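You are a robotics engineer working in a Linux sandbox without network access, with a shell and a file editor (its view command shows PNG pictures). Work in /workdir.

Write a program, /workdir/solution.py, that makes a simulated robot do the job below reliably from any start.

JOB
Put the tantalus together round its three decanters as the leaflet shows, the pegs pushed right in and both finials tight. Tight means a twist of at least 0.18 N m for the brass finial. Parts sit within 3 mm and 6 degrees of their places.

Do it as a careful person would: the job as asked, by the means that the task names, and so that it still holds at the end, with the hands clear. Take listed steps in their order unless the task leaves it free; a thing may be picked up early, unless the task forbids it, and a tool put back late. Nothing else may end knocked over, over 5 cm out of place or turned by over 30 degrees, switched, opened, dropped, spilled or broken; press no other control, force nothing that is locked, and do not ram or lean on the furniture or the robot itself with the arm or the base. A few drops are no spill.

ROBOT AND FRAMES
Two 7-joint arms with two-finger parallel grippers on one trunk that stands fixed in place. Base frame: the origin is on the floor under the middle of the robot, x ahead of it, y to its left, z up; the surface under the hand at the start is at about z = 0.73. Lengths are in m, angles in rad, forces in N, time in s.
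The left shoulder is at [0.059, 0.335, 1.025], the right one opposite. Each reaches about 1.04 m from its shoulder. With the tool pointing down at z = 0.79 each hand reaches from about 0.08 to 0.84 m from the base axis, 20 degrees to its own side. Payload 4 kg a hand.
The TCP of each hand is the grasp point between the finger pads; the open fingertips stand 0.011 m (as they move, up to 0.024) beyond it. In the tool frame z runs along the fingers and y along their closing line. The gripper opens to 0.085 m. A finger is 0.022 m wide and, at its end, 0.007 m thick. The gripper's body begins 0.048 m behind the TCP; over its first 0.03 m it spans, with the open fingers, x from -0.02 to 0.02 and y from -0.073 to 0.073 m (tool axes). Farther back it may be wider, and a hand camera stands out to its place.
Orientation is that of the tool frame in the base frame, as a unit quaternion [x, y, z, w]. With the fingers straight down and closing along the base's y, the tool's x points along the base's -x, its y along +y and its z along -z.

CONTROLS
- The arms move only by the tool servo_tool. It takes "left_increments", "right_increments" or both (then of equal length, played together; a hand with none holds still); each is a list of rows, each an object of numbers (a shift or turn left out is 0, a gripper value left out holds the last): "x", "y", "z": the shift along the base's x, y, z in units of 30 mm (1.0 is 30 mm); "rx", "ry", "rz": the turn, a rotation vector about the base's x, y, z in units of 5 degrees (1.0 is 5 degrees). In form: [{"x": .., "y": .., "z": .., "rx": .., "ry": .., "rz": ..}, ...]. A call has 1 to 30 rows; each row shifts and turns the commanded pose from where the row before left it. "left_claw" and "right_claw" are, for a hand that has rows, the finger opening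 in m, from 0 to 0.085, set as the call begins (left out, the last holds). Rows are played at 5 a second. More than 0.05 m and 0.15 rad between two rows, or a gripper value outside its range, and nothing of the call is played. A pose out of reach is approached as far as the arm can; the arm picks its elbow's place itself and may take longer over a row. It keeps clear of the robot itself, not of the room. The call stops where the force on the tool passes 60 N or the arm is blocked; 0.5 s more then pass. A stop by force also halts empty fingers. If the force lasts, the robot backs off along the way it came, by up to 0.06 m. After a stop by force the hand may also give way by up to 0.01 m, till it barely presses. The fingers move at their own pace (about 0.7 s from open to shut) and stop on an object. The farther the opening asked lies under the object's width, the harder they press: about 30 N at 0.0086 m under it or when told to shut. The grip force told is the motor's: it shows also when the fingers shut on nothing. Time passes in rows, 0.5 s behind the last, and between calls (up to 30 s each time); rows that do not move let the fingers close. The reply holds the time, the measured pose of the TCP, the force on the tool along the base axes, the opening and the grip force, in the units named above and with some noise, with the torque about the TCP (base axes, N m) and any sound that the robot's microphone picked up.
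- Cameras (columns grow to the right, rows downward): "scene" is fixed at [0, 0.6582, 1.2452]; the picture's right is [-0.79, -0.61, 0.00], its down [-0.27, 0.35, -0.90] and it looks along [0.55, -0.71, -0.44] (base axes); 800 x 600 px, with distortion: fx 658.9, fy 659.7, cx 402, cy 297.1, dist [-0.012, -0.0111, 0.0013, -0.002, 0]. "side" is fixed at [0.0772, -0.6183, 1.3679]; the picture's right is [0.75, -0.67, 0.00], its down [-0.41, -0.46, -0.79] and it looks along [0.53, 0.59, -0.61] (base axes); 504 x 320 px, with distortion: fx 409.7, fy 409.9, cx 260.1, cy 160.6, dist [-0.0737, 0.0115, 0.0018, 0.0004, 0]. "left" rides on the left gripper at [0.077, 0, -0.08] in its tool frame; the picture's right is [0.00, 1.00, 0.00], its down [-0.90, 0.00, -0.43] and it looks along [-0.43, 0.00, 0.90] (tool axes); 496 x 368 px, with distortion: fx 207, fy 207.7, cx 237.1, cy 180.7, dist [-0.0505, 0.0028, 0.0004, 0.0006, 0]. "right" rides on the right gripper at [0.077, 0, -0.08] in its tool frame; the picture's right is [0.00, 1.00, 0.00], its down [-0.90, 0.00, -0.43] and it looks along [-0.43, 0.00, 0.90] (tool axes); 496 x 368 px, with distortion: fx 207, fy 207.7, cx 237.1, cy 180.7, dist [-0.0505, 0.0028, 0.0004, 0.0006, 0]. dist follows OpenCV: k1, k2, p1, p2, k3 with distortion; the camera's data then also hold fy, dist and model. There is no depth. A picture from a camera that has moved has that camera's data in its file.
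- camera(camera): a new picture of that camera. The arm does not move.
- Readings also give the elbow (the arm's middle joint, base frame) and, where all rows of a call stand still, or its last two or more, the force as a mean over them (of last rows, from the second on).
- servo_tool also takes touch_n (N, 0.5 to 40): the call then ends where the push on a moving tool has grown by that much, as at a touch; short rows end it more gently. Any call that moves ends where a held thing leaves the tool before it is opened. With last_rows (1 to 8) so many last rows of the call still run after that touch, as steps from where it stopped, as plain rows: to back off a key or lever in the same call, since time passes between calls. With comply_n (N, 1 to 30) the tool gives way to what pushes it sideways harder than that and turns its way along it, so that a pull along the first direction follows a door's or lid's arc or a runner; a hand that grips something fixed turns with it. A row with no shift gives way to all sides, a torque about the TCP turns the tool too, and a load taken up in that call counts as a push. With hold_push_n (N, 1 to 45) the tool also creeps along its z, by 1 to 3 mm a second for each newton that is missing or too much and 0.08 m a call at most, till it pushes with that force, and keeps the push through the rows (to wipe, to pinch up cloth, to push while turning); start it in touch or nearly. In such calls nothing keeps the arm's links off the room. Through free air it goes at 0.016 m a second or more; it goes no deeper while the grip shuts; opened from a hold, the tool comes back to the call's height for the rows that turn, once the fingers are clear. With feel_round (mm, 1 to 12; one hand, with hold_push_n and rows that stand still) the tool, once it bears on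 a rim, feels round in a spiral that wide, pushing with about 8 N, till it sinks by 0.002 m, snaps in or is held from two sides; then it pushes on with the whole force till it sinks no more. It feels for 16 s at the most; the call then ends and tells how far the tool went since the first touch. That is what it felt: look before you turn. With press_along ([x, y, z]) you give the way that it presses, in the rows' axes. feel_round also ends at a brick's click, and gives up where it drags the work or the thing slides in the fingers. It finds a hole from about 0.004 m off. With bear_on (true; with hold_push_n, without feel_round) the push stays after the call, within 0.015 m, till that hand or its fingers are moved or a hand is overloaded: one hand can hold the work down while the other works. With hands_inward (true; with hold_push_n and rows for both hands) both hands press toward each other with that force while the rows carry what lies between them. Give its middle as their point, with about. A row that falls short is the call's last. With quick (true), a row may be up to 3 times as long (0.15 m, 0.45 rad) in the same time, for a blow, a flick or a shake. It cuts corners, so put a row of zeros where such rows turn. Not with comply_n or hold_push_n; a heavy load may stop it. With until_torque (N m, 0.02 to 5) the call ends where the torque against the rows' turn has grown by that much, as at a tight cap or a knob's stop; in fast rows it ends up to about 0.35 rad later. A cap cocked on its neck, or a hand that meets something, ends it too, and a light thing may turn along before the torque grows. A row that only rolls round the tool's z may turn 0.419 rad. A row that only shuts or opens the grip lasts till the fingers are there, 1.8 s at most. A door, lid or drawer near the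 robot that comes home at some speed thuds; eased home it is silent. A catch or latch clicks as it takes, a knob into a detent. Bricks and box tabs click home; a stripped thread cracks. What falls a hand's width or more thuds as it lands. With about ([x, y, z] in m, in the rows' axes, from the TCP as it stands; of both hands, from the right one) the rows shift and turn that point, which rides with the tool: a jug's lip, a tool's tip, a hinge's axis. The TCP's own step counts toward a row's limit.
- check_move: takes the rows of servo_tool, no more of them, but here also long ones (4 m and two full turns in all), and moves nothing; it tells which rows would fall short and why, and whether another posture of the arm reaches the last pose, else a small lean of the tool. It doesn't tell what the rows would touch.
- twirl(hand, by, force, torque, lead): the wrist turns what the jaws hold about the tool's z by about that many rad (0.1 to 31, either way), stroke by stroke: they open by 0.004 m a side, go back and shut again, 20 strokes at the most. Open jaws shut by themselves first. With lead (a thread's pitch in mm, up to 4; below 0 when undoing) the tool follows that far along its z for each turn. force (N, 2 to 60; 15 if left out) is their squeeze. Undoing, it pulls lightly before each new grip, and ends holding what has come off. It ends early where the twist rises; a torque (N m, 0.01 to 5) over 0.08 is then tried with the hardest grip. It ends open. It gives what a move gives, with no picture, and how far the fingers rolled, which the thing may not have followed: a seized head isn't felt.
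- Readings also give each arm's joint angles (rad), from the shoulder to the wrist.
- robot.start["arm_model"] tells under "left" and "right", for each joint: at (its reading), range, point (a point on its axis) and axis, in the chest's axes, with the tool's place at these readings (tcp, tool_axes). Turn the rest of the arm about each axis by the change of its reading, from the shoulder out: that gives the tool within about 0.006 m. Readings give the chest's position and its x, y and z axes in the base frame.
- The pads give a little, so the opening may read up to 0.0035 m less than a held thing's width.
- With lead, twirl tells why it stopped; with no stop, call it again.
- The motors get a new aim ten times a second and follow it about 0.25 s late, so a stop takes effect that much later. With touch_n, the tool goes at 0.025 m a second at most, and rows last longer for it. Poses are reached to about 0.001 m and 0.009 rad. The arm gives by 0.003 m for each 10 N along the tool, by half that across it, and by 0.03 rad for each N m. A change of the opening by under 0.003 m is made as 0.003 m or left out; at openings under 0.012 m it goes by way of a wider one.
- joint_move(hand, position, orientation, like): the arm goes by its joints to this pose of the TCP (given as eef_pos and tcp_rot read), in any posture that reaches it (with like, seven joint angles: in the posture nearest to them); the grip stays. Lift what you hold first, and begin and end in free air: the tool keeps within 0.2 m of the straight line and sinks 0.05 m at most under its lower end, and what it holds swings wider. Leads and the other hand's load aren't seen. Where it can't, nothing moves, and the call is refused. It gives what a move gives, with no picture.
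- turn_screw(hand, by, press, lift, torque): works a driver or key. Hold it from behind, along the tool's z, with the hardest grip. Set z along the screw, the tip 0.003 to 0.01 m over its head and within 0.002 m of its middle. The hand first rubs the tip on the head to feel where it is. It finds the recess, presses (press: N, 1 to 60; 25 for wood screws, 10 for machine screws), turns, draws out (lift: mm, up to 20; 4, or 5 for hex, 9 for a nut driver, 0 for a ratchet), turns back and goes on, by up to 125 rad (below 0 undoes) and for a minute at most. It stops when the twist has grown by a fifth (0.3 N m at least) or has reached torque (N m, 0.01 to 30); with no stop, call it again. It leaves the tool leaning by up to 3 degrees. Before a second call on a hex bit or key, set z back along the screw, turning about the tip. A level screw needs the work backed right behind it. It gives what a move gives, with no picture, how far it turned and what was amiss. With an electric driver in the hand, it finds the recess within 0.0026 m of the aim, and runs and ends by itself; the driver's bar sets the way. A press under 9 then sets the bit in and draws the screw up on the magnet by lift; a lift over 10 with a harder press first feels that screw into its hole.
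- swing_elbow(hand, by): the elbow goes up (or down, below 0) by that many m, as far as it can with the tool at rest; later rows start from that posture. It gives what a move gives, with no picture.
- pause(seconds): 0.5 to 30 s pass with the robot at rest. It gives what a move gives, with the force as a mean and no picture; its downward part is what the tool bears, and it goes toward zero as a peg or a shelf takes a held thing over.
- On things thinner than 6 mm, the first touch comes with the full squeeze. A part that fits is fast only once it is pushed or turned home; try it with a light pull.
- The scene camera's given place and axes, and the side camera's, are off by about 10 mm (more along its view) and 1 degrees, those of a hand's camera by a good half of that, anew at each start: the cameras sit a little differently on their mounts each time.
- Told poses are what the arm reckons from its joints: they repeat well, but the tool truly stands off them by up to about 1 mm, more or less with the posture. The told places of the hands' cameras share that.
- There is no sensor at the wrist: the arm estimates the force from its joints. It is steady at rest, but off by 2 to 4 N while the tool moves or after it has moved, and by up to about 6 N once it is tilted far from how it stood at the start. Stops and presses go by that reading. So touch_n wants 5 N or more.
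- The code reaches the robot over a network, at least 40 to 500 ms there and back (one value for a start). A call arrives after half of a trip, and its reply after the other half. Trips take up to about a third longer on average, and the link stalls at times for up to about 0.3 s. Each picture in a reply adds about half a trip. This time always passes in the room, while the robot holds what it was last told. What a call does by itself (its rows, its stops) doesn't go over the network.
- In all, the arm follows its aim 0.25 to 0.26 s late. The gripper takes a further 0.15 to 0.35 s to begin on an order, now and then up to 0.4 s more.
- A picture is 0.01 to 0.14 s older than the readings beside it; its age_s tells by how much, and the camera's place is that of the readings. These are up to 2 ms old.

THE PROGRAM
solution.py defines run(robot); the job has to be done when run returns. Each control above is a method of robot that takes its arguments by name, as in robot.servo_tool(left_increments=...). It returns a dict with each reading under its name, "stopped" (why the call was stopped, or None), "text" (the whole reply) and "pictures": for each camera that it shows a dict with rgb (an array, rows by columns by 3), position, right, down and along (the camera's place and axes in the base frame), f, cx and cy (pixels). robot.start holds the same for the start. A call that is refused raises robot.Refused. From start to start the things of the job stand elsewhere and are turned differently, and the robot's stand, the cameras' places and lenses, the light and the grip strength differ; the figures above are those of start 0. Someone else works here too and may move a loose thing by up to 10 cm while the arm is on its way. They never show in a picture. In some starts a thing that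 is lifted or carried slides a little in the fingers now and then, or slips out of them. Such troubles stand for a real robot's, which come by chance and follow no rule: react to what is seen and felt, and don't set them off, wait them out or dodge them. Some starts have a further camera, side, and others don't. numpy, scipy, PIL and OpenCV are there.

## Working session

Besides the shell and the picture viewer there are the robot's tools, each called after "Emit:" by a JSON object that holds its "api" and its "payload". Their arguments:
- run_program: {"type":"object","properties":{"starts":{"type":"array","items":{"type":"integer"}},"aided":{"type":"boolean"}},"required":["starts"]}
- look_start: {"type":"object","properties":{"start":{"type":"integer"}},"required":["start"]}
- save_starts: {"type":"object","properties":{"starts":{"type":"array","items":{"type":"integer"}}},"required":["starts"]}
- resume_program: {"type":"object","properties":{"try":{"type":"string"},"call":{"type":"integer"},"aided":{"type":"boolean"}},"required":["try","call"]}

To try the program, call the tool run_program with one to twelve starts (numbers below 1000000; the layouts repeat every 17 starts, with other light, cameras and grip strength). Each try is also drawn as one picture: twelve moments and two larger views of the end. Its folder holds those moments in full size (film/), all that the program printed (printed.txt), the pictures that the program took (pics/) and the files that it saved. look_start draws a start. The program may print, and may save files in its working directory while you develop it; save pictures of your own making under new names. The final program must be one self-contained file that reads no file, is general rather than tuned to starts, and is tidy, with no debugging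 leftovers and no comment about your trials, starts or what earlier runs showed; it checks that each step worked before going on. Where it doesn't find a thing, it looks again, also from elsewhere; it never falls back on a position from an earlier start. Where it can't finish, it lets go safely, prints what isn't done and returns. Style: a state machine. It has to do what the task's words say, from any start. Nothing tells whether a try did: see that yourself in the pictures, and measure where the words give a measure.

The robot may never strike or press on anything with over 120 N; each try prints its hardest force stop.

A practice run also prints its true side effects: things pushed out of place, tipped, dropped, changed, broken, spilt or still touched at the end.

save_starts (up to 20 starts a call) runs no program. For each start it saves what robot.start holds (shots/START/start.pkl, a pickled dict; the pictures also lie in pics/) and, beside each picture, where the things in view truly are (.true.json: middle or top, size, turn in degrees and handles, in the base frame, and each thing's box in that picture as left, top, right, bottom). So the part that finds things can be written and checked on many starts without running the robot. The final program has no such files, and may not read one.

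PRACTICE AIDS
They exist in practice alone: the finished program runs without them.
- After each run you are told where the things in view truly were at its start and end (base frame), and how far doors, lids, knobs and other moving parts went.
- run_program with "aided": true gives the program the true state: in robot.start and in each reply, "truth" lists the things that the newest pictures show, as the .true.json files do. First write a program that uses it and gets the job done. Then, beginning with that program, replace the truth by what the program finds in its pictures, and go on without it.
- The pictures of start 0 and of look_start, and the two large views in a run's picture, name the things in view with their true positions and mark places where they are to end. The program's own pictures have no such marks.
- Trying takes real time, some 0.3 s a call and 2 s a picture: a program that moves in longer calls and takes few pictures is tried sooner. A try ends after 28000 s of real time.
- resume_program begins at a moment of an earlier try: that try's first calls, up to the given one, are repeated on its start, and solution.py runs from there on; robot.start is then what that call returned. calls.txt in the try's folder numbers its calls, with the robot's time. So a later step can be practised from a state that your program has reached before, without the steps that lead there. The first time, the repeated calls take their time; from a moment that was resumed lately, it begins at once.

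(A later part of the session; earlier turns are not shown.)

View /workdir/view/a.png

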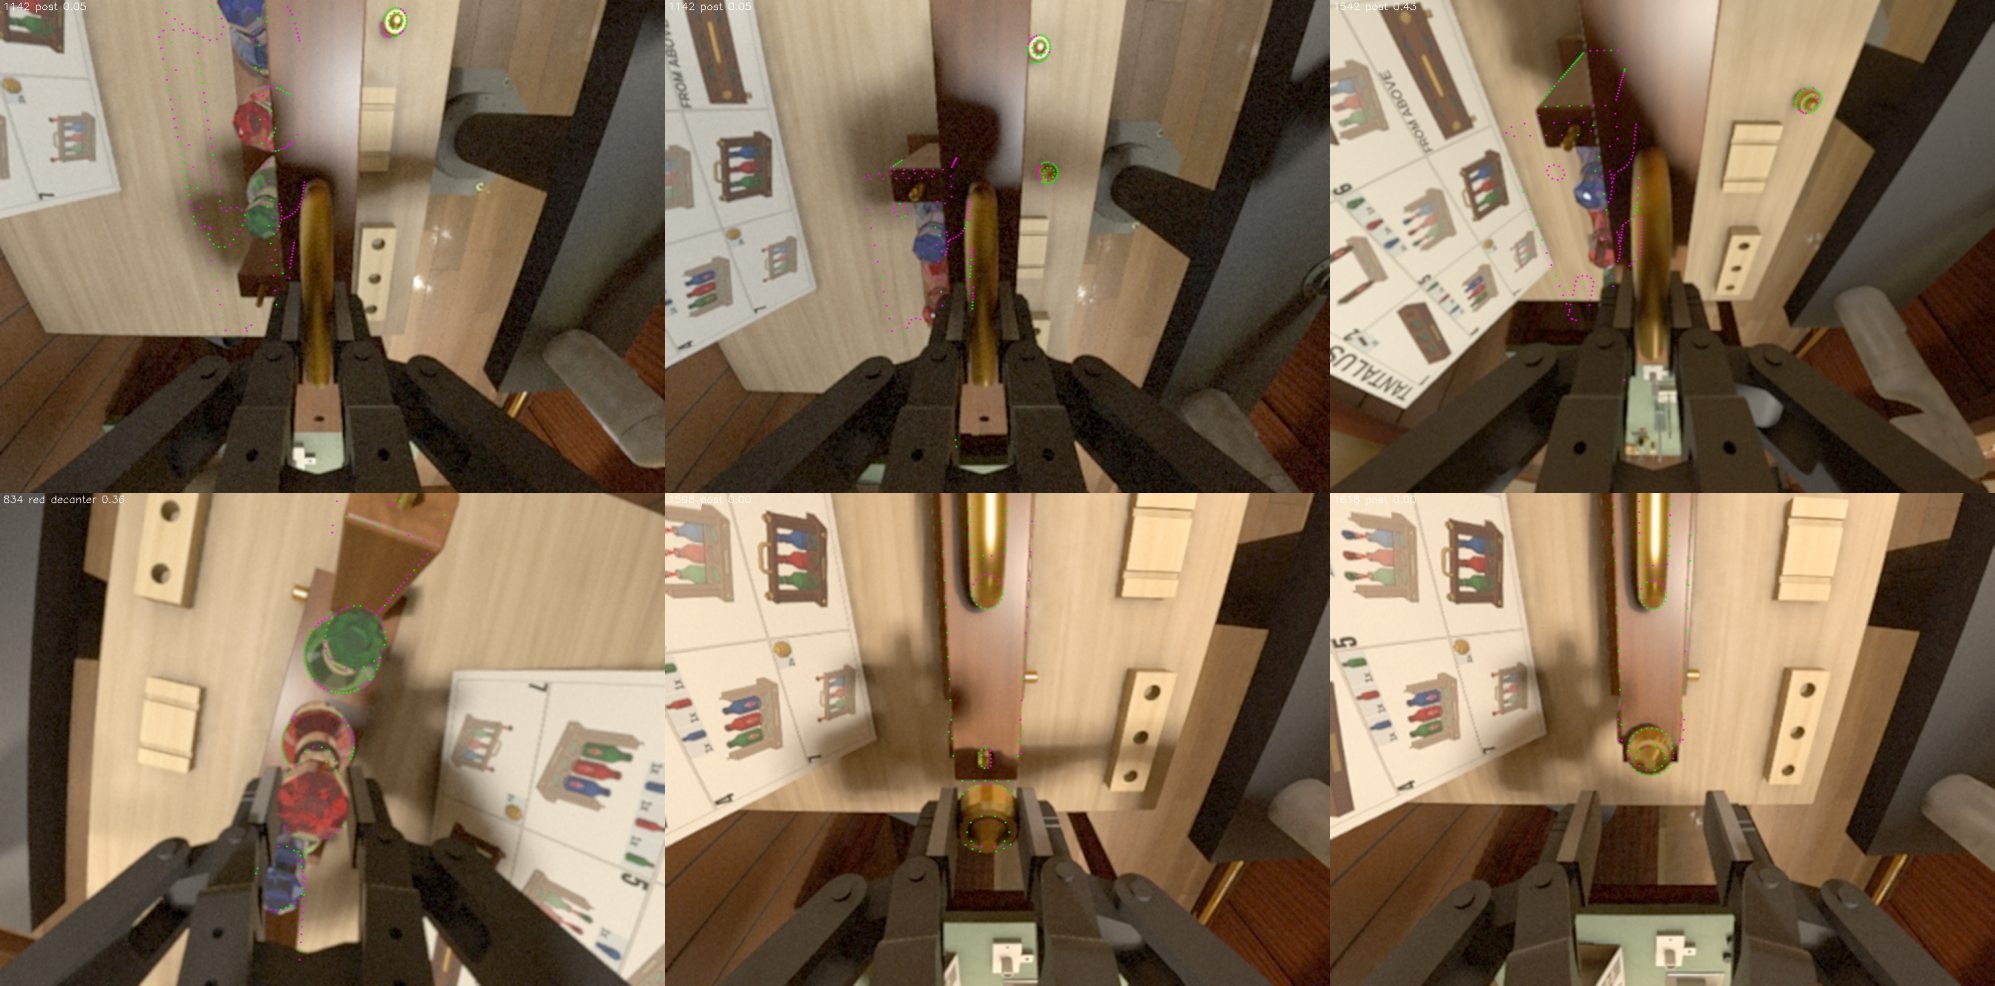

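```bash
cd /workdir && grep -v "^      [a-z]" runs/020_start0/log.txt | awk '$1>=1541 && $1<=1700' | grep -v "host post q None\| go [lr]\|measure\|line_up" | sed 's/  */ /g; s/\[ /[/g; s/ \]/]/g' | cut -c1-170
```

```text
1542 2161 fit bar held q 0.50 x1 d [0. 0.2 0. 0.2 0. -0.1] err [-0.6 -0.8 -0.] tilt 0/1 yaw -90.3/90.0
1542 2161 host post q 0.43 x2 d [-1.4 -0.1 -0. 0.1 0. -0.1] err [-2.1 -0.4 0.7] tilt 0/0 yaw 89.9/91.0
1547 2166 fit bar held q 0.54 x1 d [0. 0.2 -0. -0. -0. -0.1] err [-0.3 0.2 0.2] tilt 0/1 yaw -90.4/90.0
1547 2166 host post q 0.43 x3 d [-1.4 -0.1 -0. 0.1 0. -0.1] err [-2.1 -0.4 0.7] tilt 0/0 yaw 89.9/91.0
1555 2176 lower F [-0.2 1.5 -3.1]
1557 2179 -> [-0.2 0.5 25. 0.1 -0.2 -0.1] F [-1. 0.8 -2.6]
1558 2179 fit bar held q 0.49 x1 d [0. -0.2 -0.3 0.1 0. -0.1] err [-0.2 -0.6 0.2] tilt 0/1 yaw -90.4/90.0
1560 2180 fit bar held q 0.50 x1 d [0. -0. -0.2 0. -0. -0.] err [-0.2 -0. -0.] tilt 0/1 yaw -90.5/90.0
1560 2180 host post q 0.43 x3 d [-1.4 -0.1 -0. 0.1 0. -0.1] err [-2.1 -0.4 0.7] tilt 0/0 yaw 89.9/91.0
1562 2182 fit bar held q 0.50 x1 d [-0. 0.2 0. -0.1 -0. 0.] err [-0.4 0.2 -0.5] tilt 0/0 yaw -90.5/90.0
1562 2182 host post q 0.43 x4 d [-1.4 -0.1 -0. 0.1 0. -0.1] err [-2.1 -0.4 0.7] tilt 0/0 yaw 89.9/91.0
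1570 2192 lower F [-1.1 1.2 -3.4]
1573 2197 -> [0.8 0.4 -0.3 0. -0. -0.1] F [0.3 1.4 0.6]
1574 2197 fit bar held q 0.55 x1 d [-0.1 0. -0. 0.3 0.2 -0.1] err [0.6 -0.7 -0.1] tilt 0/0 yaw -90.5/90.0
1577 2202 fit bar q 0.73 x1 d [0.4 0.9 0.7 -0.3 0.2 0.1] err [0. -0.4 0.7] tilt 0/0 yaw -90.2/90.0
1577 2202 -> out 0.7
1577 2202 BAR cpu 102
1577 2202 FINIALS cpu 102
1580 2208 take finial left [335. -87. 757. 0. 0. 90.] -> [566. 127. 964. 0. -0. 90.] 
1583 2213 fit finial q 0.87 x1 d [0.1 1. 0. 0. 0. 0.] err [-0.7 0.8 0.] tilt 0/0
1589 2221 fit finial q 0.79 x1 d [-0.1 -1.2 0. 0. 0. 0.] err [-0.8 -0.4 0.] tilt 0/0
1595 2230 -> w 25.2 F [0.8 0.9 -1.1]
1597 2234 insert 
1598 2234 fit finial held q 0.76 x1 d [-0.1 0.2 0.6 0.1 -0. 0.] err [0.1 -0. 0.3] tilt 1/0
1603 2239 fit finial held q 0.79 x1 d [0. -0.1 0.2 0.1 0. -0.] err [-0.3 -0.2 0.9] tilt 0/0
1609 2247 lower F [0.7 0.8 -0.6]
1612 2251 -> [0.7 -0.2 0.7 0.2 -0.1 0.] F [1. -0.6 1.1]
1613 2251 fit finial held q 0.77 x1 d [0. -0.1 0.1 0.1 0. 0.] err [-0.1 -0.3 0.8] tilt 0/0
1614 2272 twirl 4.0 3.997 3 z [0.5668, 0.1268, 0.969] M [-0.05, -0.4, -0.14] F [-0.9, 0.4, 0.0] w 0.0384
1615 2275 FINIALS cpu 102
1615 2275 tighten 
1618 2277 fit finial q 0.79 x1 d [1. -0.5 -0.2 0.1 -0. 0.] err [0.1 -0.6 1.7] tilt 0/0
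1618 2277 -> out 7.2
1628 2349 twirl 12.0 12.008 6 z [0.567, 0.1279, 0.9691] M [-0.03, -0.28, -0.04] F [-0.8, -0.3, 0.2] w 0.0391
1629 2397 twirl 12.0 12.008 5 z [0.5674, 0.1273, 0.968] M [-0.2, -0.2, -0.11] F [-0.5, 0.7, 0.9] w 0.0389
1630 2461 STOPPED the twist at the wrist rose to the torque asked for
1630 2461 twirl 12.0 9.774 6 z [0.5678, 0.1286, 0.9672] M [0.08, -0.32, -0.03] F [-0.9, -0.3, 1.5] w 0.0391
1633 2465 host post q 0.9 x1 d [2.9 0. -0. 0. -0. 0.3] err [1.2 -0.2 0.7] tilt 0/0 yaw 90.2/89.0
1633 2465 fit finial q 0.58 x1 d [-0.7 -0.6 -0.6 -0. -0. 0.] err [0.5 -0.8 2.6] tilt 0/0
1633 2465 -> out 3.1
1633 2465 SETBACK the finial is not tight
1633 2465 RECOVER cpu 103
1637 2472 MAKE_ROOM cpu 103
1637 2472 POSTS cpu 103
1637 2472 MOVE_PLINTH cpu 103
1637 2472 PEGS cpu 103
1637 2472 DECANTERS cpu 103
1637 2472 STOPPERS cpu 103
1637 2472 BAR cpu 103
1637 2472 FINIALS cpu 103
1637 2472 tighten 
1640 2476 fit finial q 0.61 x1 d [-1.3 -0.4 -0.4 0.1 -0. -0.] err [-0.1 -0.6 2.2] tilt 0/0
1640 2476 -> out 2.7
1650 2502 STOPPED the twist at the wrist rose to the torque asked for
1650 2502 twirl 12.0 0.314 2 z [0.5679, 0.1265, 0.9672] M [-0.09, -0.2, -0.09] F [0.3, 0.4, 1.2] w 0.0396
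1653 2505 fit finial q 0.74 x1 d [-1.6 -0.1 -1. -0.2 -0. -0.] err [-0.4 -0.3 2.2] tilt 0/0
1653 2505 -> out 2.7
1653 2505 SETBACK the finial is not tight
1653 2505 RECOVER cpu 103
1657 2513 MAKE_ROOM cpu 103
1657 2513 POSTS cpu 103
1657 2513 MOVE_PLINTH cpu 103
1657 2513 PEGS cpu 103
1657 2513 DECANTERS cpu 103
1657 2513 STOPPERS cpu 103
1657 2513 BAR cpu 103
1657 2513 FINIALS cpu 103
1657 2513 tighten 
1660 2516 fit finial q 0.71 x1 d [-1.3 -0.5 -0.4 0.2 -0. 0.] err [-0.1 -0.7 1.9] tilt 0/0
1660 2516 -> out 2.4
1670 2542 STOPPED the twist at the wrist rose to the torque asked for
1670 2542 twirl 12.0 0.367 2 z [0.5676, 0.1264, 0.966] M [0.1, -0.02, -0.06] F [0.8, -0.7, 0.6] w 0.0396
1673 2546 fit finial q 0.79 x1 d [-1.7 0.2 -0.2 -0.1 -0. 0.] err [-0.6 -0. 1.8] tilt 0/0
1673 2546 -> out 2.3
1673 2546 SETBACK the finial is not tight
1673 2546 RECOVER cpu 103
1677 2553 MAKE_ROOM cpu 103
1677 2553 POSTS cpu 103
1677 2553 MOVE_PLINTH cpu 103
1677 2553 PEGS cpu 103
1677 2553 DECANTERS cpu 103
1677 2553 STOPPERS cpu 103
1677 2553 BAR cpu 103
1677 2553 FINIALS cpu 103
1677 2553 tighten 
1680 2556 fit finial q 0.76 x1 d [-1.3 -0.3 -0.2 0.1 -0. 0.] err [-0.2 -0.5 1.6] tilt 0/0
1680 2556 -> out 2.1
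1688 2581 STOPPED the twist at the wrist rose to the torque asked for
1688 2581 twirl 12.0 0.367 2 z [0.568, 0.1266, 0.9658] M [0.2, -0.13, 0.06] F [0.5, -1.1, 0.6] w 0.0396
1691 2584 fit finial q 0.82 x1 d [-1.6 -0. -0.4 -0.1 -0. 0.] err [-0.4 -0.3 1.4] tilt 0/0
1691 2584 -> out 1.9
1691 2584 FINIALS cpu 103
1694 2588 take finial right [714. -345. 757. 0. 0. 270.] -> [565. -129. 964. 0. -0. 270.] 
1697 2592 fit finial q 0.82 x1 d [0.6 -0. 0. 0. 0. 0.] err [-0.3 1.1 0.] tilt 0/0
1699 2595 fit finial q 0.82 x1 d [0.2 -0.4 0. 0. 0. -0.] err [-0.2 0.7 0.] tilt 0/0
```

```bash
cd /workdir && wc -l src/*.py && ls runs | tail -20
```

```text
   327 src/a_geometry.py
   253 src/b_vision.py
   274 src/c_search.py
   159 src/d_paths.py
   241 src/e_plans.py
   192 src/f_robot.py
   372 src/g_skills.py
   332 src/h_job.py
  2150 total
017_start13
017_start2
017_start3
017_start4
017_start6
017_start7
017_start8
017_start9
018_start14
018_start15
018_start16
018_start9
019_start0
019_start7
020_start0
020_start1
020_start12
020_start3
020_start7
020_start8
```

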